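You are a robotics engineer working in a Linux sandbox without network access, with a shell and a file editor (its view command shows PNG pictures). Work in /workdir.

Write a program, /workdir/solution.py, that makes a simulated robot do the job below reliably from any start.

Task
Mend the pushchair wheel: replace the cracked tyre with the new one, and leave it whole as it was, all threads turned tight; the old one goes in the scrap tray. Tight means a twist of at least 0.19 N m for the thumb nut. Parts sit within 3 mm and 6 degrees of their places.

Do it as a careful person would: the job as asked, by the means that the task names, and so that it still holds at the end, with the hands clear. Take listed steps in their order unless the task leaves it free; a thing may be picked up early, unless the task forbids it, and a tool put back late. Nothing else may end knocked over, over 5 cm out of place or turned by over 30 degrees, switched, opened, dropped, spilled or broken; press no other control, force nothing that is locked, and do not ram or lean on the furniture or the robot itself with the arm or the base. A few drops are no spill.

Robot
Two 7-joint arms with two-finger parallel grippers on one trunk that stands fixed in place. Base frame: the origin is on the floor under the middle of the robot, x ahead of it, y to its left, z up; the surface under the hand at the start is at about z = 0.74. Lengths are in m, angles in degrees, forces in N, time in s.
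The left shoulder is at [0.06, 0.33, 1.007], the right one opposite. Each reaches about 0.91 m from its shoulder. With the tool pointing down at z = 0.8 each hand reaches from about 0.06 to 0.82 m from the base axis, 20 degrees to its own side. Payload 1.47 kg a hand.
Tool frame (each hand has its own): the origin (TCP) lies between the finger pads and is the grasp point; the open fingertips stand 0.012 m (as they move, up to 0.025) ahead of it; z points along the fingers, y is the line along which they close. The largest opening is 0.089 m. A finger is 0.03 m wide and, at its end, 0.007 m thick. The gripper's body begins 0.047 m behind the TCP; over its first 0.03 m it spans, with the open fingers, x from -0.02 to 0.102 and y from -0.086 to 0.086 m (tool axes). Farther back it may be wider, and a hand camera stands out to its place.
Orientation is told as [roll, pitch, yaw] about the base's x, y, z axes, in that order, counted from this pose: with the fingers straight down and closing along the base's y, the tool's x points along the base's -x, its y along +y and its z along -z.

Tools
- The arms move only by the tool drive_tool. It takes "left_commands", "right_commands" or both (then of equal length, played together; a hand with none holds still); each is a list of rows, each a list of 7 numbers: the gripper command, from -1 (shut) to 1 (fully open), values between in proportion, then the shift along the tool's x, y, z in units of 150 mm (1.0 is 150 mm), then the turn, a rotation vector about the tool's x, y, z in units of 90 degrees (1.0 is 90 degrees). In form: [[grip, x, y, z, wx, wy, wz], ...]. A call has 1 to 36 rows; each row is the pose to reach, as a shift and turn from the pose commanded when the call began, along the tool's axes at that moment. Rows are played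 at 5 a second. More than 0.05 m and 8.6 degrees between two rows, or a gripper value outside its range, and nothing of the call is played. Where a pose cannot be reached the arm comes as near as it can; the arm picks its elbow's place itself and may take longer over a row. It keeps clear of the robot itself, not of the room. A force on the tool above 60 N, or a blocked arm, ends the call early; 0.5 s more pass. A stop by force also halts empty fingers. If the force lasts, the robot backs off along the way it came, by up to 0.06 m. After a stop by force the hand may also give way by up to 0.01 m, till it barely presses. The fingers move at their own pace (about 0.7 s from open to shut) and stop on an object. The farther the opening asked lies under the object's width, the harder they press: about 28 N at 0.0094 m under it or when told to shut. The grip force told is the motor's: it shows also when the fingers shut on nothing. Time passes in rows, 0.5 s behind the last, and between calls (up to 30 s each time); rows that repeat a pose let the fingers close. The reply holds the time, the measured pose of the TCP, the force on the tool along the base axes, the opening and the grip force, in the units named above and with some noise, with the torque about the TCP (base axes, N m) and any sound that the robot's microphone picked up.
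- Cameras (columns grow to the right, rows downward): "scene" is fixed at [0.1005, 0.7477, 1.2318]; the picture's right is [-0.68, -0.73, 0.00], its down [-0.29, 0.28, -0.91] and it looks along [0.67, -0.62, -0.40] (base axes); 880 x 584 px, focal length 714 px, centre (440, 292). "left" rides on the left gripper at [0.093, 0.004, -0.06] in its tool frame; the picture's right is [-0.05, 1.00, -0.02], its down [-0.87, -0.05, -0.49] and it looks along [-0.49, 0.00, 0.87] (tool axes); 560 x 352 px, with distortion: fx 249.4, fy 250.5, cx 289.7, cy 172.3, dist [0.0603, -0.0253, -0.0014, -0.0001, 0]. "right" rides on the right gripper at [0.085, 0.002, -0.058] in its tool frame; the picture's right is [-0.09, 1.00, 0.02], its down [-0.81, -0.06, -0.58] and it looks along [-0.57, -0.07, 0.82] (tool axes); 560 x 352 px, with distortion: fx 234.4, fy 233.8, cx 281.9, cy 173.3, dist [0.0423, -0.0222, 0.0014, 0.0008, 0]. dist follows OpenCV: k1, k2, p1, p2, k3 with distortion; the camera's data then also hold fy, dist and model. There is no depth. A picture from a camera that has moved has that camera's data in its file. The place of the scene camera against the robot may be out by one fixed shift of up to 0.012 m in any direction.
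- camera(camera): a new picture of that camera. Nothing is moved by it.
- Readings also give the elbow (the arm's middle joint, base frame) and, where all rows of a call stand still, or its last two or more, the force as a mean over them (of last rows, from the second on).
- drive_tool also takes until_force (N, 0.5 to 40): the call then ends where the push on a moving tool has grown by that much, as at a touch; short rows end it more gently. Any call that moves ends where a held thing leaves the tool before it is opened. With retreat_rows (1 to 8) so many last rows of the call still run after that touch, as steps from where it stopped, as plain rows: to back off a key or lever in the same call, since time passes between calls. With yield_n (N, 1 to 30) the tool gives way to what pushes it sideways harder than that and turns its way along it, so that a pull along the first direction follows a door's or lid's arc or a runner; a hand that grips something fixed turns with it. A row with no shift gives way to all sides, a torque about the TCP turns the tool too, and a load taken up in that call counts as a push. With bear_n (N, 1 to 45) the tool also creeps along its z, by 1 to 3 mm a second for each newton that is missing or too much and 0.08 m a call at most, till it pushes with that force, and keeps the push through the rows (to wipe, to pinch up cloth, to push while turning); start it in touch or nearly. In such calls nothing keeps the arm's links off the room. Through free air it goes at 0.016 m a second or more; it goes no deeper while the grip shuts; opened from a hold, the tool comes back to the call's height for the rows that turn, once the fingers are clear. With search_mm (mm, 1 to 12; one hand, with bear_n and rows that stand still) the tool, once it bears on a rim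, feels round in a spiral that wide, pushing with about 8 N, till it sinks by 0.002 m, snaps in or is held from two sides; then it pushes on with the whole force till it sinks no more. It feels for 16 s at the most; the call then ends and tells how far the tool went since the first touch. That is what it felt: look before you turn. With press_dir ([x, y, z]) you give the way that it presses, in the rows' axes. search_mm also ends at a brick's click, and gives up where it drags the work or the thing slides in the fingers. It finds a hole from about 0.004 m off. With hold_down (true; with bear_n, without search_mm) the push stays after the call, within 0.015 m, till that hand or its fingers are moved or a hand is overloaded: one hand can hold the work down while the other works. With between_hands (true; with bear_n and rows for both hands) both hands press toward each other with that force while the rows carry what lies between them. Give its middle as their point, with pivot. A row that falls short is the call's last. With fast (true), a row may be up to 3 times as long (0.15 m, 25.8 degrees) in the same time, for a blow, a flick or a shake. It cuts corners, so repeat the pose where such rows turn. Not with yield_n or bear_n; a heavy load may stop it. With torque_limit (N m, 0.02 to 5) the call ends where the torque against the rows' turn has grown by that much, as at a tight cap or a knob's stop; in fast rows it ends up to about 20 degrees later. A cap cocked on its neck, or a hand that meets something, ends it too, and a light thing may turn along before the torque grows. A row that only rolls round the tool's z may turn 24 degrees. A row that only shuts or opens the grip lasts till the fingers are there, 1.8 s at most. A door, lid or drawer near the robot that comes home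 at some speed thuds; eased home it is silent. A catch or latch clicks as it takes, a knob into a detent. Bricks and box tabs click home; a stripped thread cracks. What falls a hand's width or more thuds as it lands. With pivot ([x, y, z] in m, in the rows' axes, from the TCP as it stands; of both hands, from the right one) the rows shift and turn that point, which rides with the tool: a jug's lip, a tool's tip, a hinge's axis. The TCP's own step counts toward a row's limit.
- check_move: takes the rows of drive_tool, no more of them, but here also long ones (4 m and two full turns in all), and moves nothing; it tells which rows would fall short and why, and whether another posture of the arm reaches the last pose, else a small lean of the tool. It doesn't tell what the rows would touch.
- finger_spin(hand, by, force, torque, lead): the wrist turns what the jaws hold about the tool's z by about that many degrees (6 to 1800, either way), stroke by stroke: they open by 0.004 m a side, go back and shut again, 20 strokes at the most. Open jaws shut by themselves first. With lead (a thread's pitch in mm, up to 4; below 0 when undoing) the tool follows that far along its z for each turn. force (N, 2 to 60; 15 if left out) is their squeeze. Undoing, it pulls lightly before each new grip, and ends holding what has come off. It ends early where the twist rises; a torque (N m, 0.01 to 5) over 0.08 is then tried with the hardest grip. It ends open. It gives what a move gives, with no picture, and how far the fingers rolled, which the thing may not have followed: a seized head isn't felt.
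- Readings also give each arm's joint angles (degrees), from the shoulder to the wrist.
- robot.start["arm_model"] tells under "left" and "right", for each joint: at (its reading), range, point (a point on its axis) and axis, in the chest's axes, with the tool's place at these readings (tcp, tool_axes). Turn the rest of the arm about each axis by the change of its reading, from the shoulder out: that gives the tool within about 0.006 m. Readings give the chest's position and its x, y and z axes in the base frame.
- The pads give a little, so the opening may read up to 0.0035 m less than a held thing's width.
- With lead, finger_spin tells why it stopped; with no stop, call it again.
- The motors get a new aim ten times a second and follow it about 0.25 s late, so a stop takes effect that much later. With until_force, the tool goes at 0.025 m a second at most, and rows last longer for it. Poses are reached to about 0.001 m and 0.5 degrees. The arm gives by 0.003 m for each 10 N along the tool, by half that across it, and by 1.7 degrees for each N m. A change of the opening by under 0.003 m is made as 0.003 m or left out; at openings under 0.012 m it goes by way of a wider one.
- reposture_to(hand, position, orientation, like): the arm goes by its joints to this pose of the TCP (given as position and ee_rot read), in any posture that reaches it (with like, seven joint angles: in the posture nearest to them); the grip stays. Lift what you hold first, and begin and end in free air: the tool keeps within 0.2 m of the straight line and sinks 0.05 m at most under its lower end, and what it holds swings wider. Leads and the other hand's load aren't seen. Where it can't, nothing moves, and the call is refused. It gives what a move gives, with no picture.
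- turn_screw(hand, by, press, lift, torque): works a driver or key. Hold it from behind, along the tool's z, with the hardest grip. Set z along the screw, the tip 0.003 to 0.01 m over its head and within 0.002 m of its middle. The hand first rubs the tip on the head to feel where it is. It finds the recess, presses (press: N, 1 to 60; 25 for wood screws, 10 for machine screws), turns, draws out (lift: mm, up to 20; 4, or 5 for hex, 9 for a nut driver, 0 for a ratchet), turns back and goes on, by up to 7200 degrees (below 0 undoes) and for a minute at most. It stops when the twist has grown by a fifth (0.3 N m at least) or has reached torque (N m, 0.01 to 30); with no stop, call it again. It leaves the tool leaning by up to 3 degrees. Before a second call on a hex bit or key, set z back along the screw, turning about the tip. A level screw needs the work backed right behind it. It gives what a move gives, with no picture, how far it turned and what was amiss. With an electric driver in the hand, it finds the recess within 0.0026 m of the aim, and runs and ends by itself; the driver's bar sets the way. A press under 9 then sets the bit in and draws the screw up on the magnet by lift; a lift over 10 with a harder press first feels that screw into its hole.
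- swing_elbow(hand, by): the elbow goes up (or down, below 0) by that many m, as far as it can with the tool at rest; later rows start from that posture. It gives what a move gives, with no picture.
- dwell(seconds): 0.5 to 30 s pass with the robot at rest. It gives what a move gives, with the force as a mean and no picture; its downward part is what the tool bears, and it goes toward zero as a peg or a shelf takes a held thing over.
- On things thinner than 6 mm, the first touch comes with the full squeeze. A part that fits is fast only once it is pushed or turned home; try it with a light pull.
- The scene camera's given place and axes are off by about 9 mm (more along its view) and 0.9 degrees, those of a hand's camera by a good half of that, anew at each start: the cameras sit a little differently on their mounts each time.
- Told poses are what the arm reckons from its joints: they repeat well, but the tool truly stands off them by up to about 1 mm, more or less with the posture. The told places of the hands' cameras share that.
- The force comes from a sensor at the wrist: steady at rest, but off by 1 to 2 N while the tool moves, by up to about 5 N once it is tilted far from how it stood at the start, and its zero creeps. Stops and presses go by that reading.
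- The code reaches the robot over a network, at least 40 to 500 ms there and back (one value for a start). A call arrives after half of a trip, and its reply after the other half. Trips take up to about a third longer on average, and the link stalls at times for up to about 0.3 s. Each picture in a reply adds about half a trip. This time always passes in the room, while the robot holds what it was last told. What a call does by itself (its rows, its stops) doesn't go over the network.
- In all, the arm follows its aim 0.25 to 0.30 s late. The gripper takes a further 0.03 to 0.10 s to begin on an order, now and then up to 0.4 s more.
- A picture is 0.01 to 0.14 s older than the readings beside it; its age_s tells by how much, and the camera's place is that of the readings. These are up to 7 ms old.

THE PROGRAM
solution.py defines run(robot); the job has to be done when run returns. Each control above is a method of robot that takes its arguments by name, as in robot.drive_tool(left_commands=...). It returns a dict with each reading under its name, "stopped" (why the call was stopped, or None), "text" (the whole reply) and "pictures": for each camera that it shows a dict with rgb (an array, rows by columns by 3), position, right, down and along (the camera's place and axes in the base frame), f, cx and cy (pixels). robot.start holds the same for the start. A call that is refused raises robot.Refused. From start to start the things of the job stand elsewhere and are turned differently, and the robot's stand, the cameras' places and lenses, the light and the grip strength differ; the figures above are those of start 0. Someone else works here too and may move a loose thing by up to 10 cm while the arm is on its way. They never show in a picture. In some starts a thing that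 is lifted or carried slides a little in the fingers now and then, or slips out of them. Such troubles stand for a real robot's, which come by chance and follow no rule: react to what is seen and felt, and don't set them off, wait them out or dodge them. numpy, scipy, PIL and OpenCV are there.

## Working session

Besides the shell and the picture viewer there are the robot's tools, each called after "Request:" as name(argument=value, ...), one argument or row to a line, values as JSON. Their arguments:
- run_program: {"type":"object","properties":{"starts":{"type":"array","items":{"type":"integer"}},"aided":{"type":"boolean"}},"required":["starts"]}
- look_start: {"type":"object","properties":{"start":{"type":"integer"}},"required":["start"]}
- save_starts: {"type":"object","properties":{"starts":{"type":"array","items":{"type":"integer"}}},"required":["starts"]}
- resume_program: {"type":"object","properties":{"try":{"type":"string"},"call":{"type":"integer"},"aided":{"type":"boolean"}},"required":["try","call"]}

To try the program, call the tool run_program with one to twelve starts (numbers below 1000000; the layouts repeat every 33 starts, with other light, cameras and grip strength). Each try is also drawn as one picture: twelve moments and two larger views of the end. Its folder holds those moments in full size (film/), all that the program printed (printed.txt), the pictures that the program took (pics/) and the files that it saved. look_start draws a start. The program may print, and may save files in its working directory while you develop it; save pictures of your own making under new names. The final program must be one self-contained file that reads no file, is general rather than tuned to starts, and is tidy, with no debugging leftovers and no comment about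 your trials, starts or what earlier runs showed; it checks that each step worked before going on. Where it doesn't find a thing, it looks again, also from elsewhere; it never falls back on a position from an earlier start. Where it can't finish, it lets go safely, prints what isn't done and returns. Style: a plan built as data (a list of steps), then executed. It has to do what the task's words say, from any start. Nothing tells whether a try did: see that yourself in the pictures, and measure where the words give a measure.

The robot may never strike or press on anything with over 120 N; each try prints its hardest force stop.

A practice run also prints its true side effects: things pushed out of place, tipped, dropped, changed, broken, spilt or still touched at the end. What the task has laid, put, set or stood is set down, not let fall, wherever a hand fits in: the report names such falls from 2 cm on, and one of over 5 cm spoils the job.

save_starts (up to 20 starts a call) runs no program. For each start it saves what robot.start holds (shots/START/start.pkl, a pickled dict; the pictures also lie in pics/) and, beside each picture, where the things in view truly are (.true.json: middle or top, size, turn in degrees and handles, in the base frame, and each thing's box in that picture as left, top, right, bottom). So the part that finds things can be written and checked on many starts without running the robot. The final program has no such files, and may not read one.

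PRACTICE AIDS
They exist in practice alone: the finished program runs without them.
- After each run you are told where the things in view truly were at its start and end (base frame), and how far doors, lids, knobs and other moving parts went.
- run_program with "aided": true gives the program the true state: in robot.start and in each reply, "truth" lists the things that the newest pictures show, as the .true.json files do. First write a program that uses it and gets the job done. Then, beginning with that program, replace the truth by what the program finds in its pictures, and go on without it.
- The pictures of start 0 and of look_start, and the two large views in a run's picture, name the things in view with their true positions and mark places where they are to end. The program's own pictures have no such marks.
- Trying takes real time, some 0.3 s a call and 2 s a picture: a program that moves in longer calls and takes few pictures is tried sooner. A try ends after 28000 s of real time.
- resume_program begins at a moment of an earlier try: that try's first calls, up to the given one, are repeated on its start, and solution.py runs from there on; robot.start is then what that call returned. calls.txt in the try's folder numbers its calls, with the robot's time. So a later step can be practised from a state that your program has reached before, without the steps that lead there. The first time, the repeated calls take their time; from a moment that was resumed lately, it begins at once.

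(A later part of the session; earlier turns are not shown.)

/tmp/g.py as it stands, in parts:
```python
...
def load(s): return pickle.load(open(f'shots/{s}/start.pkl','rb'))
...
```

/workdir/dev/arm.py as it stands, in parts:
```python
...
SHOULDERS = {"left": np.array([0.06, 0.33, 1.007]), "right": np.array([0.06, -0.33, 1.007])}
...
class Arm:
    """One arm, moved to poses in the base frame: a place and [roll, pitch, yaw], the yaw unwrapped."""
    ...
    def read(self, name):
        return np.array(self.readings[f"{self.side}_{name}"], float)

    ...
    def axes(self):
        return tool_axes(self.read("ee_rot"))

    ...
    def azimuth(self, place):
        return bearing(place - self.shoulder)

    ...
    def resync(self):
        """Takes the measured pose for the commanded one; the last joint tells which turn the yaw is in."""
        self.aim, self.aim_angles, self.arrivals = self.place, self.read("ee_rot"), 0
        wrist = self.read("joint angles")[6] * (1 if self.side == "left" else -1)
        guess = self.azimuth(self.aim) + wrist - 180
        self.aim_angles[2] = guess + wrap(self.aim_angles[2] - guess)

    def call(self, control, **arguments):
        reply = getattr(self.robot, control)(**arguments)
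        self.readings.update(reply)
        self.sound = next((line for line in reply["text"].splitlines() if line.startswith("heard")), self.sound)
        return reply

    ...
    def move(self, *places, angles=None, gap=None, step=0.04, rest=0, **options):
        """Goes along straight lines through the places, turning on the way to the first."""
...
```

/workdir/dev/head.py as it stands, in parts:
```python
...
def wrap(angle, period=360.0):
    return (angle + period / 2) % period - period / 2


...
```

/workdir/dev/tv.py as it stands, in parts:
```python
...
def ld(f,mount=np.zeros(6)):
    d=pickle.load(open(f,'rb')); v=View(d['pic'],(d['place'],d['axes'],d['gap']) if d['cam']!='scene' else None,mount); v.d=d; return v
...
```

Request:
run_program(
  starts=[2,4,1,8],
  aided=true,
)

```text
start 2: the program ran to its end; ended at 817 s after 268 calls; force stops 0; side effects: none; picture: runs/014_start2/film.png
truly, at the start (base frame, m): new tyre middle [0.684, -0.318, 0.747], turned -88.0 degrees; outer rim middle [0.649, -0.092, 0.808], turned -84.0 degrees; hub cap middle [0.649, -0.092, 0.845], turned -84.0 degrees; cracked tyre middle [0.649, -0.092, 0.791], turned -84.0 degrees; scrap top [0.645, 0.092, 0.736], turned -113.0 degrees
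truly, at the end (base frame, m): new tyre middle [0.648, -0.092, 0.791], turned -67.0 degrees; outer rim middle [0.649, -0.092, 0.808], turned -86.0 degrees; hub cap middle [0.649, -0.092, 0.845], turned -83.0 degrees; cracked tyre middle [0.648, 0.093, 0.751], turned -104.0 degrees; scrap top [0.645, 0.092, 0.736], turned -113.0 degrees
Trying to put the cracked tyre in the scrap tray: the right arm did not arrive: stopped in row 8 (right hand): the held thing left the tool; the commanded pose is now the measured one
Trying to fit the hub cap and press it home: the right arm did not arrive: the place is out of reach
The wheel is mended, and the cracked tyre lies in the scrap tray.

start 4: the program ran to its end; ended at 702 s after 217 calls; force stops 0; side effects: none; picture: runs/014_start4/film.png
truly, at the start (base frame, m): new tyre middle [0.702, 0.347, 0.752], turned 78.0 degrees; outer rim middle [0.64, 0.12, 0.813], turned -93.0 degrees; hub cap middle [0.64, 0.12, 0.85], turned -93.0 degrees; cracked tyre middle [0.64, 0.12, 0.796], turned -93.0 degrees; scrap top [0.75, -0.126, 0.741], turned -127.0 degrees
truly, at the end (base frame, m): inner rim middle [0.64, 0.12, 0.786], turned -93.0 degrees; new tyre middle [0.702, 0.347, 0.752], turned 78.0 degrees; outer rim middle [0.522, -0.032, 0.753], turned -101.0 degrees; axle spacer middle [0.492, 0.179, 0.742], turned -83.0 degrees; thumb nut middle [0.581, 0.269, 0.744], turned -85.0 degrees; hub cap middle [0.481, 0.098, 0.756], turned -52.0 degrees; cracked tyre middle [0.362, -0.113, 0.752], turned -130.0 degrees; scrap top [0.75, -0.126, 0.741], turned -127.0 degrees
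Trying to find the wheel: the right arm did not arrive: stopped in row 9 (right hand): the arm was blocked (forearm on something outside); the commanded pose is now the measured one
Trying to find the wheel: the right arm did not arrive: stopped in row 2 (right hand): the arm was blocked (forearm on something outside); the commanded pose is now the measured one
Trying to find the wheel: the right arm did not arrive: stopped in row 2 (right hand): the arm was blocked (forearm on something outside); the commanded pose is now the measured one
Trying to find the wheel: the right arm did not arrive: stopped in row 2 (right hand): the arm was blocked (forearm on something outside); the commanded pose is now the measured one
Trying to put the cracked tyre in the scrap tray: the right arm did not arrive: stopped in row 3 (right hand): the arm was blocked; the commanded pose is now the measured one
Trying to put the cracked tyre in the scrap tray: the cracked tyre is not to be seen
Trying to put the cracked tyre in the scrap tray: the cracked tyre is not to be seen
Trying to put the cracked tyre in the scrap tray: the right arm did not arrive: the place is out of reach
Trying to put the cracked tyre in the scrap tray: the right arm did not arrive: stopped in row 18 (right hand): the arm was blocked (forearm on something outside); the commanded pose is now the measured one
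Trying to let go: the right arm did not arrive: stopped in row 2 (right hand): the arm was blocked (upper arm on something outside); the commanded pose is now the measured one
Not done: put the cracked tyre in the scrap tray; fit the new tyre; fit the outer rim; fit the spacer; fit the thumb nut and turn it tight; fit the hub cap and press it home; take the hands clear

start 1: the program ran to its end; ended at 936 s after 336 calls; force stops 0; side effects: none; picture: runs/014_start1/film.png
truly, at the start (base frame, m): new tyre middle [0.775, 0.555, 0.745], turned -38.0 degrees; outer rim middle [0.621, 0.285, 0.806], turned -81.0 degrees; hub cap middle [0.621, 0.285, 0.843], turned -81.0 degrees; cracked tyre middle [0.621, 0.285, 0.789], turned -81.0 degrees; scrap top [0.603, 0.082, 0.734], turned -72.0 degrees; scrap tray middle [0.603, 0.082, 0.744], turned -72.0 degrees
truly, at the end (base frame, m): new tyre middle [0.621, 0.285, 0.789], turned -62.0 degrees; outer rim middle [0.621, 0.285, 0.806], turned -81.0 degrees; axle spacer middle [0.621, 0.285, 0.827], turned -83.0 degrees; thumb nut middle [0.621, 0.285, 0.839], turned -105.0 degrees; hub cap middle [0.533, 0.422, 0.748], turned -66.0 degrees; cracked tyre middle [0.603, 0.081, 0.749], turned -123.0 degrees; scrap top [0.603, 0.082, 0.734], turned -72.0 degrees
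Trying to fit the thumb nut and turn it tight: the thumb nut does not resist a twist yet
Trying to fit the thumb nut and turn it tight: the thumb nut does not resist a twist yet
Trying to fit the thumb nut and turn it tight: the thumb nut does not resist a twist yet
Trying to fit the thumb nut and turn it tight: the thumb nut does not resist a twist yet
Trying to fit the thumb nut and turn it tight: the thumb nut does not resist a twist yet
Not done: fit the thumb nut and turn it tight; fit the hub cap and press it home; take the hands clear

start 8: the program ran to its end; ended at 812 s after 261 calls; force stops 0; side effects: none; picture: runs/014_start8/film.png
truly, at the start (base frame, m): new tyre middle [0.522, -0.279, 0.758], turned 1.0 degrees; outer rim middle [0.652, -0.102, 0.819], turned -91.0 degrees; hub cap middle [0.652, -0.102, 0.856], turned -91.0 degrees; cracked tyre middle [0.652, -0.102, 0.802], turned -91.0 degrees; scrap top [0.588, 0.209, 0.747], turned -107.0 degrees
truly, at the end (base frame, m): new tyre middle [0.652, -0.101, 0.802], turned 26.0 degrees; outer rim middle [0.652, -0.102, 0.819], turned -92.0 degrees; hub cap middle [0.652, -0.102, 0.856], turned -92.0 degrees; cracked tyre middle [0.592, 0.209, 0.762], turned -96.0 degrees; scrap top [0.588, 0.209, 0.747], turned -107.0 degrees
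Trying to fit the hub cap and press it home: the right arm did not arrive: the place is out of reach
The wheel is mended, and the cracked tyre lies in the scrap tray.
```

View /workdir/runs/014_start4/film.png

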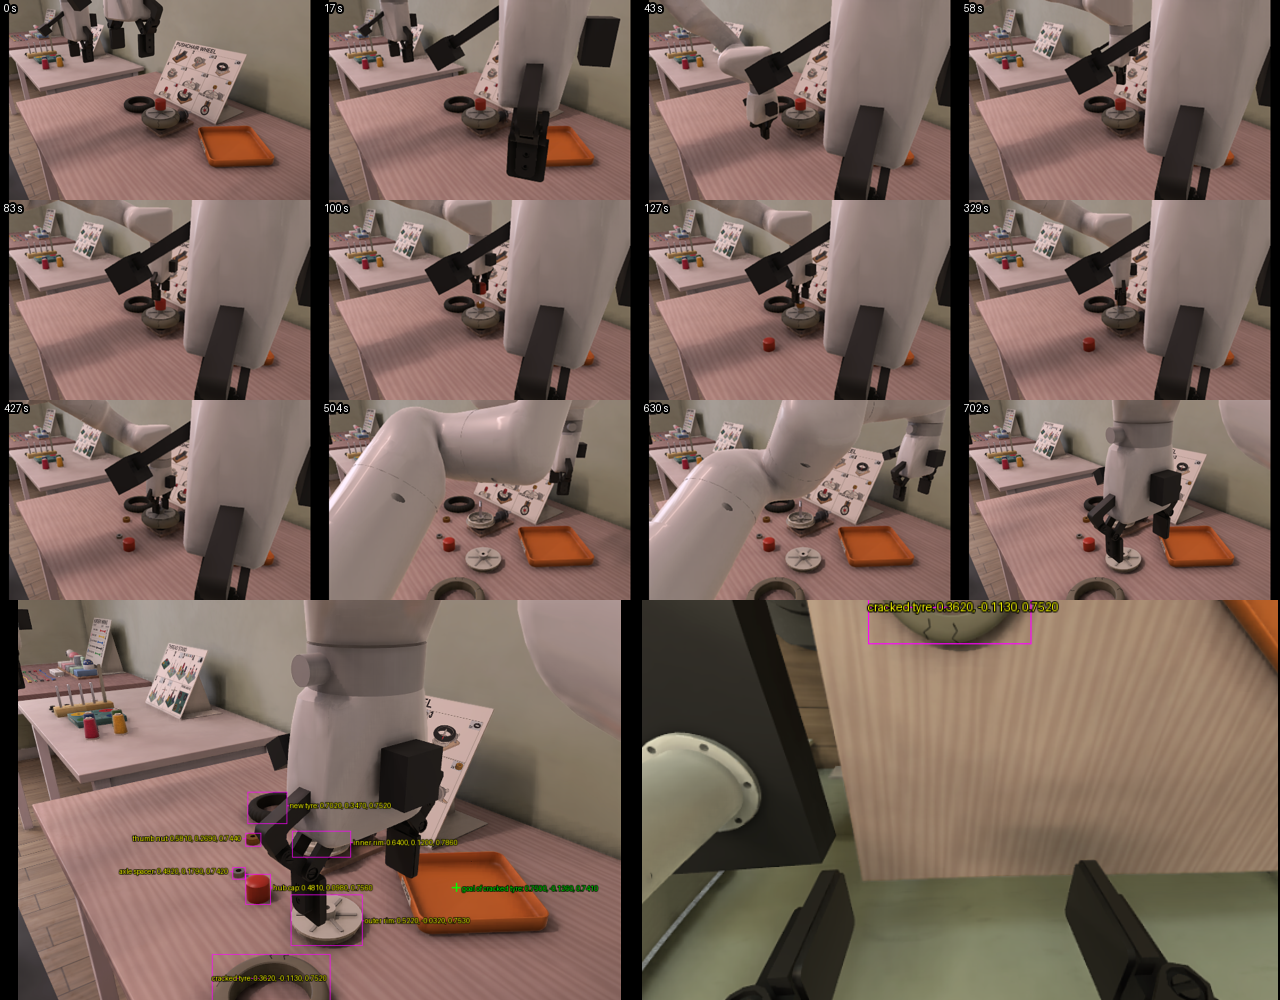

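```bash
cd /workdir/runs; head -30 014_start4/log.txt | cut -c1-260; echo ...; head -12 014_start4/calls.txt | cut -c1-250; python3 - <<'EOF'
import pickle
for n in (4,6,0,2):
    s=pickle.load(open(f'/workdir/shots/{n}/start.pkl','rb'))
    print(n,{k:s[k] for k in s if k.endswith(('position','angles','elbow','ee_rot'))})
EOF
```

```text
  [    0] == find the wheel
  [    5] drive_tool [] ['the right forearm leant on something, up to 21 N', 'stops so far: 1', 'stopped in row 9 (right hand): the arm was blocked (forearm on something outside); the commanded pose is now the measured one'] p [-341.7 -445.3  338.4] yaw 0 F [-
  [    5] TROUBLE Trouble('the right arm did not arrive: stopped in row 9 (right hand): the arm was blocked (forearm on something outside); the commanded pose is now the measured one') ['find_wheel', 'begin_with', 'stand_aside', 'hover', 'travel', '_move', 'mo
  [    5] == lift the hand clear
  [    6] drive_tool [] ['the right forearm leant on something, up to 15 N', 'stops so far: 1'] p [-341.7 -445.5  338.6] yaw -53 F [0. 0. 0.] gap 88.8
  [    6] == find the wheel
  [   10] drive_tool [] ['the right forearm leant on something, up to 72 N', 'hardest press of base, trunk or arm so far: 72 N', 'stops so far: 2', 'stopped in row 2 (right hand): the arm was blocked (forearm on something outside); the commanded pose is now th
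  [   10] TROUBLE Trouble('the right arm did not arrive: stopped in row 2 (right hand): the arm was blocked (forearm on something outside); the commanded pose is now the measured one') ['find_wheel', 'begin_with', 'stand_aside', 'hover', 'travel', '_move', 'mo
  [   10] == lift the hand clear
  [   12] drive_tool [] ['hardest press of base, trunk or arm so far: 72 N', 'stops so far: 2'] p [-331.4 -445.5  338.5] yaw -54 F [0.  0.1 0. ] gap 88.8
  [   12] == find the wheel
  [   16] drive_tool [] ['the right forearm leant on something, up to 29 N', 'hardest press of base, trunk or arm so far: 72 N', 'stops so far: 3', 'stopped in row 2 (right hand): the arm was blocked (forearm on something outside); the commanded pose is now th
  [   16] TROUBLE Trouble('the right arm did not arrive: stopped in row 2 (right hand): the arm was blocked (forearm on something outside); the commanded pose is now the measured one') ['find_wheel', 'begin_with', 'stand_aside', 'hover', 'travel', '_move', 'mo
  [   16] == lift the hand clear
  [   17] drive_tool [] ['hardest press of base, trunk or arm so far: 72 N', 'stops so far: 3'] p [-328.3 -453.7  336.8] yaw -57 F [-0.2  0.2  0. ] gap 88.8
  [   17] == find the wheel
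  [   21] drive_tool [] ['the right forearm leant on something, up to 29 N', 'hardest press of base, trunk or arm so far: 72 N', 'stops so far: 4', 'stopped in row 2 (right hand): the arm was blocked (forearm on something outside); the commanded pose is now th
  [   21] TROUBLE Trouble('the right arm did not arrive: stopped in row 2 (right hand): the arm was blocked (forearm on something outside); the commanded pose is now the measured one') ['find_wheel', 'begin_with', 'stand_aside', 'hover', 'travel', '_move', 'mo
  [   21] == lift the hand clear
  [   22] drive_tool [] ['hardest press of base, trunk or arm so far: 72 N', 'stops so far: 4'] p [-336.8 -465.8  334.7] yaw -59 F [-0.3  0.   0.1] gap 88.8
  [   22] == find the wheel
  [   26] drive_tool [] ['hardest press of base, trunk or arm so far: 72 N', 'stops so far: 4'] p [-361.2 -499.2  329.7] yaw -59 F [-0.2  0.1  0.1] gap 88.8
  [   26] == look over the table
  [   31] drive_tool [] ['hardest press of base, trunk or arm so far: 72 N', 'stops so far: 4'] p [-194.2   96.9  334.5] yaw -360 F [-0.1  0.1  0.2] gap 88.8
  [   37] drive_tool [] ['hardest press of base, trunk or arm so far: 72 N', 'stops so far: 4'] p [-167.2   68.9  360.3] yaw -192 F [0.  0.1 0.2] gap 88.8
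  [   37] v000 tray True ('0.74', array([ 121.2, -220.1,    0. ]), array([ 2.1, -0.6]))
  [   37] == feel the table's height
  [   43] drive_tool [] ['hardest press of base, trunk or arm so far: 72 N', 'stops so far: 4'] p [-159.9    0.4   54.4] yaw -33 F [0.1 0.  0.4] gap 0.0
  [   48] drive_tool ['until_force'] ['hardest press of base, trunk or arm so far: 72 N', 'stops so far: 4', "stopped in row 20 (left hand): the force on the tool changed by as much as was asked; the commanded pose now lies on the row's line, as far along as t
  [   48] feel True rel [ 0.1  0.1 26.7] h 21.5 F [-0.1  0.1  0.5] gap 0.0
...
1 4.7 s drive_tool
2 5.9 s drive_tool
3 10.3 s drive_tool
4 11.5 s drive_tool
5 15.6 s drive_tool
6 16.9 s drive_tool
7 20.9 s drive_tool
8 22.2 s drive_tool
9 26.2 s drive_tool
10 31.4 s drive_tool
11 37.0 s drive_tool
12 37.5 s camera
4 {'left_position': [0.4072, 0.2198, 1.0477], 'left_ee_rot': [0.0, 0.0, 0.1], 'left_joint angles': [30.7, -22.8, -10.8, 125.6, -4.2, 76.9, -158.3], 'left_elbow': [0.0077, 0.3719, 1.2971], 'right_position': [0.3778, -0.1025, 1.1247], 'right_ee_rot': [-0.1, 0.0, 0.0], 'right_joint angles': [49.7, -16.2, -11.6, 107.3, -3.3, 88.7, -141.3], 'right_elbow': [0.0469, -0.361, 1.3029], 'chest position': [-0.0, -0.0001, 1.0069]}
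6 {'left_position': [0.3369, 0.1989, 1.1469], 'left_ee_rot': [0.0, 0.0, 0.0], 'left_joint angles': [47.6, -32.1, -14.5, 115.3, -7.7, 95.9, -145.5], 'left_elbow': [-0.006, 0.4222, 1.2821], 'right_position': [0.4553, -0.0834, 1.0477], 'right_ee_rot': [0.0, 0.0, 0.0], 'right_joint angles': [27.8, -2.7, 4.1, 106.6, 0.2, 76.0, -148.2], 'right_elbow': [0.092, -0.3091, 1.302], 'chest position': [0.0, -0.0002, 1.007]}
0 {'left_position': [0.4016, 0.4026, 1.1104], 'left_ee_rot': [0.0, 0.0, 0.0], 'left_joint angles': [-55.2, -29.9, 31.2, 116.4, 15.0, 89.8, 152.4], 'left_elbow': [0.0211, 0.226, 1.2829], 'right_position': [0.4628, 0.005, 1.0708], 'right_ee_rot': [0.0, 0.0, 0.0], 'right_joint angles': [28.7, 9.3, 12.4, 88.8, -2.0, 82.1, -138.8], 'right_elbow': [0.1399, -0.2729, 1.2878], 'chest position': [0.0002, 0.0001, 1.0069]}
2 {'left_position': [0.3648, 0.1409, 1.0921], 'left_ee_rot': [0.0, 0.1, -0.1], 'left_joint angles': [67.2, -26.5, -27.1, 118.5, -11.7, 85.6, -136.5], 'left_elbow': [0.048, 0.4209, 1.2899], 'right_position': [0.3571, -0.1601, 1.125], 'right_ee_rot': [0.0, 0.0, 0.0], 'right_joint angles': [60.9, -27.7, -22.4, 114.8, -10.2, 91.1, -139.3], 'right_elbow': [0.0321, -0.421, 1.2891], 'chest position': [-0.0, 0.0, 1.0071]}
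```

```bash
cd /workdir; python3 - <<'EOF'
import pickle, json, numpy as np
np.set_printoptions(suppress=True, precision=2, linewidth=200)
for n in range(33):
    s=pickle.load(open(f'/workdir/shots/{n}/start.pkl','rb'))
    p=s['pictures']['scene']
    th={}
    for c in ('scene','left','right'):
        for t in json.load(open(f'shots/{n}/pics/000_{c}.true.json'))['things']: th[t['name']]=t
    g=lambda k: np.array(th[k].get('centre',th[k].get('top'))[:2]) if k in th else None
    print(n,'cam',np.array(p['position']),'along',np.array(p['along']),'wheel',g('hub cap'),'tyre',g('new tyre'),'tray',g('scrap'),'L',np.array(s['left_position']),'R',np.array(s['right_position']))
EOF
grep -v "hardest press" runs/014_start4/log.txt | sed -n '/put the cracked/,$p' | cut -c1-330 | head -60
```

```text
0 cam [0.1  0.75 1.23] along [ 0.67 -0.62 -0.4 ] wheel [0.65 0.26] tyre [0.57 0.43] tray [0.69 0.01] L [0.4  0.4  1.11] R [0.46 0.01 1.07]
1 cam [-0.13  1.22  1.36] along [ 0.62 -0.71 -0.35] wheel [0.62 0.28] tyre [0.78 0.56] tray [0.6  0.08] L [0.45 0.46 1.04] R [ 0.46 -0.02  1.09]
2 cam [ 0.06 -0.66  1.25] along [ 0.6   0.69 -0.4 ] wheel [ 0.65 -0.09] tyre [ 0.68 -0.32] tray [0.65 0.09] L [0.36 0.14 1.09] R [ 0.36 -0.16  1.12]
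3 cam [ 0.07 -0.5   1.1 ] along [ 0.59  0.77 -0.22] wheel [0.65 0.21] tyre [ 0.7  -0.06] tray [0.61 0.43] L [0.42 0.49 1.11] R [ 0.39 -0.04  1.07]
4 cam [ 0.12 -0.5   1.22] along [ 0.59  0.69 -0.41] wheel [0.64 0.12] tyre [0.7  0.35] tray [ 0.75 -0.13] L [0.41 0.22 1.05] R [ 0.38 -0.1   1.12]
5 cam [-0.12  0.76  1.35] along [ 0.62 -0.69 -0.38] wheel [ 0.64 -0.11] tyre [ 0.57 -0.38] tray [0.53 0.1 ] L [0.37 0.13 1.13] R [ 0.43 -0.18  1.06]
6 cam [0.05 0.71 1.19] along [ 0.68 -0.66 -0.31] wheel [0.71 0.14] tyre [0.69 0.39] tray [ 0.66 -0.11] L [0.34 0.2  1.15] R [ 0.46 -0.08  1.05]
7 cam [0.27 1.03 1.37] along [ 0.23 -0.89 -0.4 ] wheel [0.61 0.03] tyre [0.61 0.18] tray [ 0.53 -0.16] L [0.41 0.21 1.05] R [ 0.37 -0.12  1.14]
8 cam [0.23 0.7  1.21] along [ 0.47 -0.81 -0.36] wheel [ 0.65 -0.1 ] tyre [ 0.52 -0.28] tray [0.59 0.21] L [0.38 0.11 1.16] R [ 0.35 -0.17  1.12]
9 cam [0.16 0.76 1.22] along [ 0.54 -0.72 -0.44] wheel [0.62 0.23] tyre [0.6  0.36] tray [ 0.69 -0.07] L [0.49 0.39 1.07] R [ 0.38 -0.09  1.07]
10 cam [0.13 0.95 1.09] along [ 0.63 -0.75 -0.21] wheel [0.64 0.38] tyre [0.61 0.55] tray [0.71 0.13] L [0.31 0.43 1.15] R [0.46 0.02 1.09]
11 cam [0.12 0.75 1.28] along [ 0.6  -0.67 -0.43] wheel [0.64 0.12] tyre [ 0.66 -0.13] tray [0.64 0.33] L [0.38 0.33 1.15] R [ 0.38 -0.08  1.14]
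12 cam [0.16 0.88 1.3 ] along [ 0.45 -0.83 -0.33] wheel [ 0.65 -0.08] tyre [ 0.62 -0.28] tray [0.68 0.08] L [0.43 0.17 1.06] R [ 0.42 -0.2   1.06]
13 cam [0.26 0.83 1.17] along [ 0.49 -0.8  -0.34] wheel [0.66 0.17] tyre [0.5  0.35] tray [ 0.73 -0.08] L [0.5  0.38 1.05] R [ 0.38 -0.09  1.15]
14 cam [-0.11  0.95  1.43] along [ 0.6  -0.67 -0.44] wheel [0.64 0.16] tyre [0.55 0.37] tray [ 0.63 -0.11] L [0.4  0.24 1.07] R [ 0.38 -0.09  1.13]
15 cam [-0.07  0.98  1.28] along [ 0.58 -0.75 -0.31] wheel [0.64 0.15] tyre [0.59 0.33] tray [ 0.64 -0.05] L [0.34 0.2  1.12] R [ 0.38 -0.1   1.07]
16 cam [0.11 0.86 1.17] along [ 0.63 -0.71 -0.32] wheel [0.62 0.24] tyre [ 0.66 -0.01] tray [0.6  0.46] L [0.4  0.36 1.07] R [0.46 0.05 1.04]
17 cam [0.24 0.86 1.13] along [ 0.47 -0.84 -0.26] wheel [0.64 0.16] tyre [0.64 0.37] tray [ 0.65 -0.07] L [0.39 0.26 1.09] R [ 0.39 -0.06  1.16]
18 cam [0.13 0.75 1.1 ] along [ 0.59 -0.77 -0.24] wheel [0.62 0.09] tyre [0.57 0.32] tray [ 0.64 -0.14] L [0.43 0.25 1.1 ] R [ 0.36 -0.16  1.1 ]
19 cam [0.07 0.64 1.2 ] along [ 0.66 -0.66 -0.34] wheel [0.66 0.16] tyre [0.63 0.31] tray [ 0.68 -0.08] L [0.39 0.26 1.08] R [ 0.38 -0.09  1.08]
20 cam [0.   1.04 1.39] along [ 0.58 -0.71 -0.4 ] wheel [0.69 0.12] tyre [0.7  0.38] tray [ 0.66 -0.09] L [0.42 0.2  1.13] R [ 0.44 -0.15  1.05]
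21 cam [ 0.18 -0.8   1.19] along [ 0.48  0.79 -0.38] wheel [ 0.61 -0.17] tyre [ 0.5  -0.36] tray [0.56 0.1 ] L [0.38 0.11 1.08] R [ 0.38 -0.3   1.11]
22 cam [0.2  0.72 1.22] along [ 0.5  -0.78 -0.38] wheel [0.65 0.07] tyre [0.52 0.27] tray [ 0.61 -0.15] L [0.35 0.18 1.13] R [ 0.38 -0.1   1.08]
23 cam [0.1 0.8 1.2] along [ 0.6  -0.69 -0.4 ] wheel [0.61 0.27] tyre [0.42 0.39] tray [0.74 0.  ] L [0.44 0.46 1.1 ] R [ 0.39 -0.01  1.14]
24 cam [0.19 0.98 1.17] along [ 0.51 -0.8  -0.31] wheel [0.68 0.3 ] tyre [0.59 0.52] tray [0.67 0.07] L [0.47 0.45 1.08] R [ 0.46 -0.    1.12]
25 cam [0.53 0.82 1.07] along [ 0.25 -0.95 -0.18] wheel [0.66 0.06] tyre [0.71 0.21] tray [ 0.62 -0.21] L [0.44 0.14 1.04] R [ 0.37 -0.13  1.08]
26 cam [0.26 0.57 1.22] along [ 0.47 -0.79 -0.39] wheel [ 0.68 -0.17] tyre [ 0.7  -0.42] tray [0.6 0.1] L [0.38 0.11 1.09] R [ 0.4  -0.23  1.11]
27 cam [0.4  0.61 1.22] along [ 0.35 -0.86 -0.38] wheel [ 0.68 -0.17] tyre [ 0.66 -0.45] tray [0.72 0.05] L [0.51 0.09 1.04] R [ 0.43 -0.27  1.07]
28 cam [-0.14  0.61  1.13] along [ 0.85 -0.42 -0.3 ] wheel [0.64 0.28] tyre [0.46 0.46] tray [0.65 0.  ] L [0.37 0.37 1.09] R [ 0.46 -0.04  1.12]
29 cam [0.3  0.58 1.29] along [ 0.33 -0.81 -0.47] wheel [ 0.62 -0.14] tyre [ 0.62 -0.41] tray [0.58 0.06] L [0.38 0.1  1.12] R [ 0.45 -0.24  1.09]
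30 cam [0.38 0.58 1.18] along [ 0.36 -0.88 -0.32] wheel [ 0.68 -0.17] tyre [ 0.64 -0.49] tray [0.66 0.  ] L [0.38 0.1  1.12] R [ 0.39 -0.25  1.11]
31 cam [0.08 0.66 1.24] along [ 0.61 -0.68 -0.4 ] wheel [0.63 0.13] tyre [0.54 0.27] tray [ 0.58 -0.05] L [0.34 0.19 1.14] R [ 0.38 -0.07  1.07]
32 cam [0.07 1.2  1.33] along [ 0.49 -0.8  -0.35] wheel [0.68 0.17] tyre [0.66 0.45] tray [ 0.74 -0.1 ] L [0.37 0.27 1.13] R [ 0.38 -0.1   1.09]
  [  451] == put the cracked tyre in the scrap tray
  [  454] v038 tray True ('0.75', array([ 112.4, -247.8,    0. ]), array([ 2.1, -1.6]))
  [  458] v039 spot cracked tyre True 0.85 [ 0.  -0.5 43.6] lean 0.8 yaw -0.0 err [-0.2 -0.3 -0.6] tilt 0 yaw -93.0
  [  458] roomiest cracked tyre [ 0.  -0.5 43.6] turn -60 side 1.0
  [  461] v040 spot cracked tyre True 0.72 [-0.2 -0.1 44. ] lean 0.2 yaw -0.0 err [-0.4  0.1 -0.2] tilt 0 yaw -93.0
  [  465] feel False rel [ 0.4 -0.5  0.1] h 91.6 F [0.3 0.4 0.3] gap 41.6
  [  470] v042 hold cracked tyre True 0.66/0.66 [ 0.8 58.7 46.7] lean [-0.4  0.3] gap 21.2 err [-0.1  0.6 -0. ] tilt 1 yaw -93.0
  [  470] roomiest cracked tyre [-278.6 -231.6    0. ] turn -60 side 1.0
  [  475] v043 hold cracked tyre True 0.72/0.72 [ 0.6 57.7 46.3] lean [-0.7  0.5] gap 21.2 err [-0.   0.3  0.8] tilt 1 yaw -129.0
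  [  479] v044 hold cracked tyre True 0.76/0.76 [ 0.6 57.7 45.9] lean [-0.9  0.5] gap 21.2 err [-0.6  1.2  0. ] tilt 1 yaw -129.0
  [  485] feel True rel [ 0.  -0.7 13.8] h 48.6 F [0.  0.4 0.1] gap 21.2
  [  490] v045 spot cracked tyre True 0.78 [-278.4 -233.6    0. ] lean 0.0 yaw -35.7 err [-0.6 -0.4 -0.2] tilt 0 yaw -130.0
  [  498] TROUBLE Trouble('the right arm did not arrive: stopped in row 3 (right hand): the arm was blocked; the commanded pose is now the measured one') ['scrap', 'take', 'pick_with', 'hover', 'travel', '_move', 'move', 'play']
  [  498] == lift the hand clear
  [  499] == put the cracked tyre in the scrap tray
  [  504] v046 tray False ('0.75', array([ 112.4, -247.8,    0. ]), array([ 2.1, -1.6]))
  [  508] v047 tray False ('0.75', array([ 112.4, -247.8,    0. ]), array([ 2.1, -1.6]))
  [  513] v048 tray True ('0.87', array([ 108.5, -246.6,    0. ]), array([-1.7, -0.4]))
  [  518] v049 spot cracked tyre False 0.78 [-278.4 -233.6    0. ] lean 0.0 yaw -35.7 err [-0.6 -0.4 -0.2] tilt 0 yaw -130.0
  [  522] v050 spot cracked tyre False 0.78 [-278.4 -233.6    0. ] lean 0.0 yaw -35.7 err [-0.6 -0.4 -0.2] tilt 0 yaw -130.0
  [  527] v051 spot cracked tyre False 0.78 [-278.4 -233.6    0. ] lean 0.0 yaw -35.7 err [-0.6 -0.4 -0.2] tilt 0 yaw -130.0
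  [  532] v052 spot cracked tyre False 0.78 [-278.4 -233.6    0. ] lean 0.0 yaw -35.7 err [-0.6 -0.4 -0.2] tilt 0 yaw -130.0
  [  536] v053 spot cracked tyre False 0.78 [-278.4 -233.6    0. ] lean 0.0 yaw -35.7 err [-0.6 -0.4 -0.2] tilt 0 yaw -130.0
  [  542] v054 spot cracked tyre False 0.78 [-278.4 -233.6    0. ] lean 0.0 yaw -35.7 err [-0.6 -0.4 -0.2] tilt 0 yaw -130.0
  [  548] v055 spot cracked tyre False 0.78 [-278.4 -233.6    0. ] lean 0.0 yaw -35.7 err [-0.6 -0.4 -0.2] tilt 0 yaw -130.0
  [  555] v056 spot cracked tyre False 0.78 [-278.4 -233.6    0. ] lean 0.0 yaw -35.7 err [-0.6 -0.4 -0.2] tilt 0 yaw -130.0
  [  555] TROUBLE Trouble('the cracked tyre is not to be seen') ['scrap', 'scrapped', 'locate']
  [  555] == lift the hand clear
  [  558] == put the cracked tyre in the scrap tray
  [  562] v057 tray False ('0.87', array([ 108.5, -246.6,    0. ]), array([-1.7, -0.4]))
  [  566] v058 tray False ('0.87', array([ 108.5, -246.6,    0. ]), array([-1.7, -0.4]))
  [  571] v059 tray True ('0.87', array([ 108.2, -245.6,    0. ]), array([-2. ,  0.6]))
  [  576] v060 spot cracked tyre False 0.78 [-278.4 -233.6    0. ] lean 0.0 yaw -35.7 err [-0.6 -0.4 -0.2] tilt 0 yaw -130.0
  [  580] v061 spot cracked tyre False 0.78 [-278.4 -233.6    0. ] lean 0.0 yaw -35.7 err [-0.6 -0.4 -0.2] tilt 0 yaw -130.0
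  [  585] v062 spot cracked tyre False 0.78 [-278.4 -233.6    0. ] lean 0.0 yaw -35.7 err [-0.6 -0.4 -0.2] tilt 0 yaw -130.0
  [  590] v063 spot cracked tyre False 0.78 [-278.4 -233.6    0. ] lean 0.0 yaw -35.7 err [-0.6 -0.4 -0.2] tilt 0 yaw -130.0
  [  594] v064 spot cracked tyre False 0.78 [-278.4 -233.6    0. ] lean 0.0 yaw -35.7 err [-0.6 -0.4 -0.2] tilt 0 yaw -130.0
  [  600] v065 spot cracked tyre False 0.78 [-278.4 -233.6    0. ] lean 0.0 yaw -35.7 err [-0.6 -0.4 -0.2] tilt 0 yaw -130.0
  [  606] v066 spot cracked tyre False 0.78 [-278.4 -233.6    0. ] lean 0.0 yaw -35.7 err [-0.6 -0.4 -0.2] tilt 0 yaw -130.0
  [  613] v067 spot cracked tyre False 0.78 [-278.4 -233.6    0. ] lean 0.0 yaw -35.7 err [-0.6 -0.4 -0.2] tilt 0 yaw -130.0
  [  613] TROUBLE Trouble('the cracked tyre is not to be seen') ['scrap', 'scrapped', 'locate']
  [  613] == lift the hand clear
  [  616] == put the cracked tyre in the scrap tray
  [  620] v068 tray False ('0.87', array([ 108.2, -245.6,    0. ]), array([-2. ,  0.6]))
  [  624] v069 tray False ('0.87', array([ 108.2, -245.6,    0. ]), array([-2. ,  0.6]))
  [  630] v070 tray True ('0.86', array([ 116.5, -253. ,    0. ]), array([ 6.3, -6.8]))
  [  634] v071 spot cracked tyre False 0.78 [-278.4 -233.6    0. ] lean 0.0 yaw -35.7 err [-0.6 -0.4 -0.2] tilt 0 yaw -130.0
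  [  638] v072 spot cracked tyre False 0.78 [-278.4 -233.6    0. ] lean 0.0 yaw -35.7 err [-0.6 -0.4 -0.2] tilt 0 yaw -130.0
  [  644] v073 spot cracked tyre False 0.78 [-278.4 -233.6    0. ] lean 0.0 yaw -35.7 err [-0.6 -0.4 -0.2] tilt 0 yaw -130.0
  [  648] v074 spot cracked tyre False 0.78 [-278.4 -233.6    0. ] lean 0.0 yaw -35.7 err [-0.6 -0.4 -0.2] tilt 0 yaw -130.0
  [  652] v075 spot cracked tyre False 0.78 [-278.4 -233.6    0. ] lean 0.0 yaw -35.7 err [-0.6 -0.4 -0.2] tilt 0 yaw -130.0
  [  658] TROUBLE Trouble('the right arm did not arrive: the place is out of reach') ['scrap', 'scrapped', 'locate', 'views_of', 'hover', 'travel', '_move', 'move', 'play']
  [  658] == lift the hand clear
  [  659] == put the cracked tyre in the scrap tray
  [  663] v076 tray True ('0.97', array([ 115.5, -251. ,    0. ]), array([ 5.3, -4.8]))
  [  668] v077 spot cracked tyre False 0.78 [-278.4 -233.6    0. ] lean 0.0 yaw -35.7 err [-0.6 -0.4 -0.2] tilt 0 yaw -130.0
  [  671] v078 spot cracked tyre False 0.78 [-278.4 -233.6    0. ] lean 0.0 yaw -35.7 err [-0.6 -0.4 -0.2] tilt 0 yaw -130.0
  [  677] v079 spot cracked tyre False 0.78 [-278.4 -233.6    0. ] lean 0.0 yaw -35.7 err [-0.6 -0.4 -0.2] tilt 0 yaw -130.0
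  [  682] v080 spot cracked tyre False 0.78 [-278.4 -233.6    0. ] lean 0.0 yaw -35.7 err [-0.6 -0.4 -0.2] tilt 0 yaw -130.0
  [  686] v081 spot cracked tyre False 0.78 [-278.4 -233.6    0. ] lean 0.0 yaw -35.7 err [-0.6 -0.4 -0.2] tilt 0 yaw -130.0
```

```bash
cd /workdir; cat dev/pm.py; python3 dev/pm.py /tmp/m.png 3 0.8 runs/014_start4/v000*.pkl runs/014_start4/v04[6-9]*.pkl runs/014_start4/v05[0-6]*.pkl; python3 - <<'EOF'
import pickle,glob,numpy as np
np.set_printoptions(suppress=True, precision=3, linewidth=200)
for f in sorted(glob.glob('/workdir/runs/014_start4/v04[6-9]*.pkl')+glob.glob('/workdir/runs/014_start4/v05[0-6]*.pkl')):
    d=pickle.load(open(f,'rb')); print(f[-20:],d['cam'],d['place'],np.degrees(np.arctan2(-d['axes'][1,0],-d['axes'][0,0])).round())
EOF
```

```text
import sys,pickle,glob
from PIL import Image,ImageDraw
out,cols,sc=sys.argv[1],int(sys.argv[2]),float(sys.argv[3]); fs=sys.argv[4:]
crop=None
if fs[0].startswith('@'): crop=tuple(map(int,fs[0][1:].split(','))); fs=fs[1:]
ims=[]
for f in fs:
    im=Image.fromarray(pickle.load(open(f,'rb'))['pic']['rgb'])
    if crop: im=im.crop(crop)
    ims.append((f,im))
w,h=ims[0][1].size; w=int(w*sc); h=int(h*sc)
W=Image.new('RGB',(w*cols,h*((len(ims)+cols-1)//cols)))
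for i,(f,im) in enumerate(ims):
    im=im.resize((w,h),Image.BICUBIC); ImageDraw.Draw(im).text((3,3),f[5:-4],fill='yellow'); W.paste(im,(w*(i%cols),h*(i//cols)))
W.save(out)
v046_locate_tray.pkl right [ 0.713 -0.14   0.979] -44.0
v047_locate_tray.pkl right [ 0.683 -0.058  0.977] 3.0
v048_locate_tray.pkl right [ 0.733 -0.231  0.976] -102.0
art4/v049_locate.pkl right [ 0.362 -0.114  0.921] -24.0
art4/v050_locate.pkl right [ 0.361 -0.049  0.922] 23.0
art4/v051_locate.pkl right [ 0.362 -0.178  0.922] -83.0
art4/v052_locate.pkl right [ 0.361 -0.114  1.002] 26.0
art4/v053_locate.pkl right [ 0.362 -0.113  0.997] -24.0
art4/v054_locate.pkl right [0.362 0.087 0.996] 34.0
art4/v055_locate.pkl right [ 0.361 -0.313  0.997] -107.0
art4/v056_locate.pkl right [ 0.362 -0.113  1.077] 26.0
```

View /tmp/m.png

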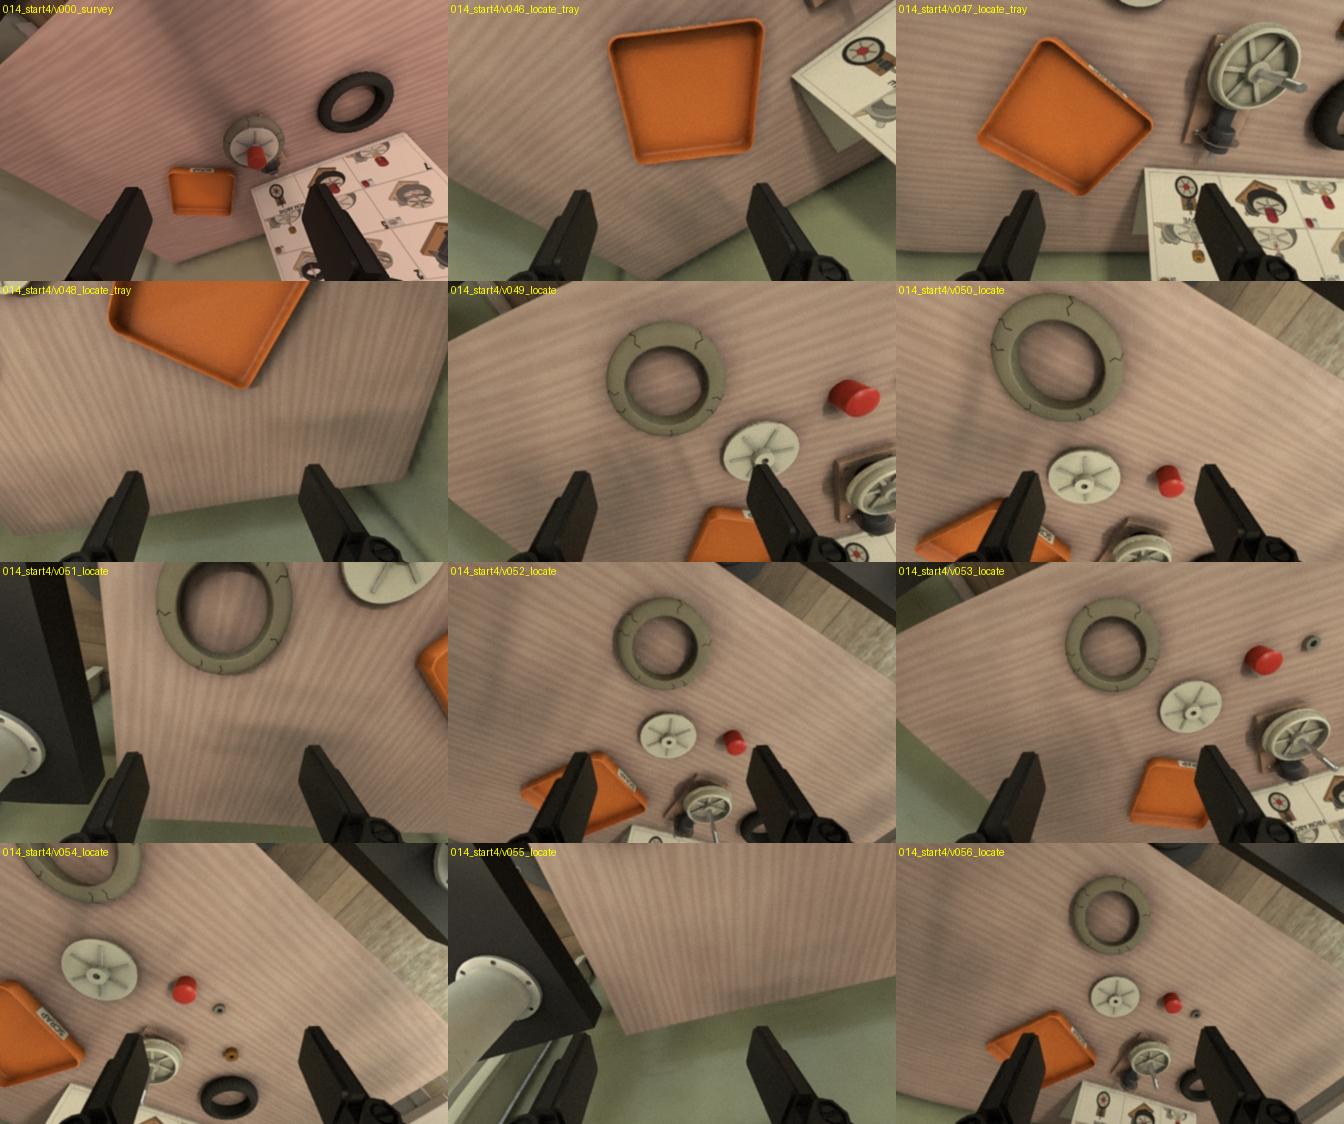

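```bash
cd /workdir/dev; cat tv.py; cat > /tmp/a.py <<'EOF'
import sys; sys.path.insert(0,'/workdir/dev')
from tv import *
def back(v,px,z):
    p=v.picture
    K=np.array([[p['f'],0,p['cx']],[0,p.get('fy',p['f']),p['cy']],[0,0,1]])
    u=cv2.undistortPoints(np.array([[px]],float),K,np.array(p.get('dist',[0]*5),float))[0,0]
    d=v.axes.T@np.array([u[0],u[1],1]); return v.position+d*(z-v.position[2])/d[2]
np.set_printoptions(suppress=True,precision=3)
import glob
v=ld(glob.glob('/workdir/runs/014_start4/v055*')[0])
for px in [(177/0.8,191/0.8),(447/0.8,132/0.8),(97/0.8,2/0.8)]: print(back(v,px,v.d['z0']))
v=ld(glob.glob('/workdir/runs/014_start4/v049*')[0])
h=cv2.cvtColor(v.rgb/255,cv2.COLOR_RGB2HSV)
for px in [(218,55),(172,100),(265,100),(218,143),(315,165)]: print(px,h[int(px[1]/0.8),int(px[0]/0.8)])
EOF
python3 /tmp/a.py
```

```text
import pickle,glob,json,sys
from PIL import Image
for f in ('head.py','arm.py','vision.py','things.py'): exec(open('/workdir/dev/'+f).read())
np.set_printoptions(suppress=True,precision=2,linewidth=170)
def ld(f,mount=np.zeros(6)):
    d=pickle.load(open(f,'rb')); v=View(d['pic'],(d['place'],d['axes'],d['gap']) if d['cam']!='scene' else None,mount); v.d=d; return v
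def draw(v,shape,foot,axes,sc=4,pad=14,size=None):
    p,_=shape.contour((v.position-foot)@axes); P=foot+p@axes.T; s=v.shows(P); px=v.project(P)
    H,W=v.rgb.shape[:2]
    lo=np.clip(px.min(0)-pad,0,[W-9,H-9]).astype(int); hi=np.clip(px.max(0)+pad,lo+8,[W,H]).astype(int)
    if size: sc=size/max(hi-lo)
    im=cv2.resize(v.rgb[lo[1]:hi[1],lo[0]:hi[0]],None,fx=sc,fy=sc,interpolation=cv2.INTER_CUBIC)
    im=np.clip(im*min(2.5,230/np.percentile(im,99)),0,255).astype(np.uint8)
    for q,k in zip(px,s):
        q=(q-lo+0.5)*sc-0.5; cv2.circle(im,(int(round(q[0])),int(round(q[1]))),1,(0,255,0) if k else (0,0,255),-1)
    return im
def sheet(ims,cols,size,out='/tmp/m.png'):
    W=np.zeros((size*((len(ims)+cols-1)//cols),size*cols,3),np.uint8)
    for i,im in enumerate(ims):
        im=im[:size,:size]; W[size*(i//cols):size*(i//cols)+im.shape[0],size*(i%cols):size*(i%cols)+im.shape[1]]=im
    Image.fromarray(W).save(out)
[ 0.215 -0.494  0.737]
[ 0.725 -0.532  0.737]
[ 0.252 -0.173  0.737]
(218, 55) [43.784  0.296  0.49 ]
(172, 100) [44.615  0.336  0.455]
(265, 100) [45.405  0.322  0.451]
(218, 143) [42.222  0.3    0.353]
(315, 165) [44.571  0.232  0.592]
```

```bash
cd /workdir/dev; cat head.py arm.py > ../solution.py; cat >> ../solution.py <<'EOF'

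def run(robot):
    np.set_printoptions(suppress=True, precision=2, linewidth=200)
    rd = dict(robot.start)
    arms = {s: Arm(robot, s, rd) for s in SHOULDERS}
    def show(tag, a): print(tag, a.side[0], a.place, 'j', a.read('joint angles').round(), 'el', a.read('elbow'), 'yaw %.0f' % a.yaw, 't %.0f' % rd['time'])
    print([j['range'] for j in robot.start['arm_model']['left']['joints']] if 'joints' in robot.start['arm_model']['left'] else robot.start['arm_model']['left'])
    def rep(a, p, turn):
        sg = 1 if a.side == 'left' else -1
        az = a.azimuth(p)
        r = a.call('reposture_to', hand=a.side, position=[float(x) for x in p], orientation=[0, 0, float(wrap(az + turn))], like=[-sg * az, -20, 0, 100, 0, 90, sg * (turn + 180)])
        print([x for x in r['text'].split('\n') if not x.startswith(('left_', 'right_', 'time', 'chest', 'truth'))])
        a.resync(); show('rep', a)
    R, L = arms['right'], arms['left']
    show('0', R); show('0', L)
    rep(R, np.array([0.27, -0.33, 1.07]), -90)
    rep(L, np.array([0.45, 0.15, 1.09]), -10)
    def go(a, p, turn):
        p = np.array(p)
        try: a.move(p, angles=[0, 0, a.azimuth(p) + turn], rest=1)
        except Trouble as e: print(e)
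        show('go %d' % turn, a)
    for p, t in (([0.64, 0.12, 0.95], -40), ([0.64, 0.12, 0.95], -280), ([0.64, 0.12, 0.95], -60), ([0.48, 0.1, 0.93], -10), ([0.5, -0.2, 0.93], -60), ([0.5, -0.2, 0.93], -340), ([0.6, 0.5, 0.93], -60), ([0.36, 0.4, 0.93], -60), ([0.36, -0.1, 0.93], -60), ([0.64, 0.12, 0.95], -60)):
        go(L, p, t)
    rep(L, np.array([0.27, 0.33, 1.07]), -90)
    for p, t in (([0.36, -0.11, 0.95], -40), ([0.36, -0.11, 0.95], -280), ([0.73, -0.13, 0.93], -60), ([0.45, -0.05, 0.93], -60), ([0.27, -0.33, 1.07], -90)):
        go(R, p, t)
EOF
```

```text
(no output)
```

Request:
run_program(
  starts=[4],
  aided=true,
)

```text
start 4: the program ran to its end; ended at 96 s after 25 calls; force stops 0; side effects: none; picture: runs/015_start4/film.png
truly, at the start (base frame, m): new tyre middle [0.702, 0.347, 0.752], turned 78.0 degrees; outer rim middle [0.64, 0.12, 0.813], turned -93.0 degrees; hub cap middle [0.64, 0.12, 0.85], turned -93.0 degrees; cracked tyre middle [0.64, 0.12, 0.796], turned -93.0 degrees; scrap top [0.75, -0.126, 0.741], turned -127.0 degrees
truly, at the end (base frame, m): new tyre middle [0.702, 0.347, 0.752], turned 78.0 degrees; outer rim middle [0.64, 0.12, 0.813], turned -93.0 degrees; hub cap middle [0.64, 0.12, 0.85], turned -93.0 degrees; cracked tyre middle [0.64, 0.12, 0.796], turned -93.0 degrees; scrap top [0.75, -0.126, 0.741], turned -127.0 degrees
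09, 0.0006], [-0.0009, 1.0, -0.0003], [-0.0006, -0.0003, -1.0]]}
0 r [ 0.38 -0.1   1.12] j [  50.  -16.  -12.  107.   -3.   89. -141.] el [ 0.05 -0.36  1.3 ] yaw 0 t 0
0 l [0.41 0.22 1.05] j [  31.  -23.  -11.  126.   -4.   77. -158.] el [0.01 0.37 1.3 ] yaw -360 t 0
['the right upper arm leant on something, up to 89 N', 'hardest press of base, trunk or arm so far: 88 N', 'stops so far: 1', 'stopped (right hand): the arm was blocked (upper arm on something outside); the commanded pose is now the measured one']
rep r [ 0.28 -0.32  1.07] j [ 35. -55. -18. 139. -15.  95. -67.] el [-0.1  -0.47  1.22] yaw -90 t 4
['hardest press of base, trunk or arm so far: 88 N', 'stops so far: 1']
rep l [0.45 0.15 1.09] j [ 15. -10.   9. 107.   2.  83. 169.] el [0.06 0.32 1.3 ] yaw -35 t 12
go -40 l [0.64 0.12 0.95] j [ 14.  30.   8.  79.  -4.  71. 142.] el [0.24 0.28 1.23] yaw -60 t 15
go -280 l [0.64 0.12 0.95] j [-12.  38.  46.  78. -27.  75. -85.] el [0.27 0.33 1.22] yaw -300 t 23
go -60 l [0.64 0.12 0.95] j [ 13.  30.   9.  79.  -5.  71. 123.] el [0.24 0.28 1.23] yaw -80 t 31
go -10 l [0.48 0.1  0.93] j [ 21.   4.   8. 119.  -0.  57. 170.] el [0.12 0.3  1.3 ] yaw -39 t 33
go -60 l [ 0.5  -0.2   0.93] j [ 42.  54.  20.  45. -16.  84. 126.] el [0.25 0.14 1.14] yaw -110 t 36
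go -340 l [ 0.5  -0.2   0.93] j [  30.   61.   56.   44.  -46.   90. -145.] el [0.27 0.16 1.12] yaw -390 t 46
go -60 l [0.6  0.5  0.93] j [-25.  20.   8.  97.  -3.  63. 122.] el [0.2  0.39 1.26] yaw -43 t 58
go -60 l [0.36 0.4  0.93] j [-24. -30.  10. 151.   6.  59. 115.] el [-0.03  0.28  1.29] yaw -47 t 61
go -60 l [ 0.36 -0.1   0.93] j [ 12.  18.  48. 108. -15.  61. 130.] el [0.17 0.27 1.28] yaw -115 t 64
go -60 l [0.64 0.12 0.95] j [ -1.  33.  29.  78. -16.  73. 129.] el [0.26 0.31 1.23] yaw -80 t 67
['hardest press of base, trunk or arm so far: 88 N', 'stops so far: 1']
rep l [0.27 0.33 1.07] j [-33. -58.  18. 140.  15.  96.  68.] el [-0.12  0.2   1.21] yaw -90 t 70
go -40 r [ 0.36 -0.11  0.95] j [  71.  -21.  -32.  138.  -13.   61. -129.] el [ 0.07 -0.4   1.3 ] yaw -4 t 74
go -280 r [ 0.36 -0.11  0.95] j [ 38. -18.  -1. 138.  -0.  60. 100.] el [ 0.03 -0.36  1.3 ] yaw -244 t 82
go -60 r [ 0.73 -0.13  0.93] j [  16.   59.    3.   34.   -3.   87. -119.] el [ 0.33 -0.25  1.11] yaw -43 t 90
go -60 r [ 0.45 -0.05  0.93] j [  22.    4.   14.  118.   -1.   58. -119.] el [ 0.12 -0.29  1.29] yaw -24 t 93
go -90 r [ 0.27 -0.33  1.07] j [  4. -54.  -2. 141.  -2.  93. -87.] el [-0.14 -0.35  1.22] yaw -90 t 96
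```

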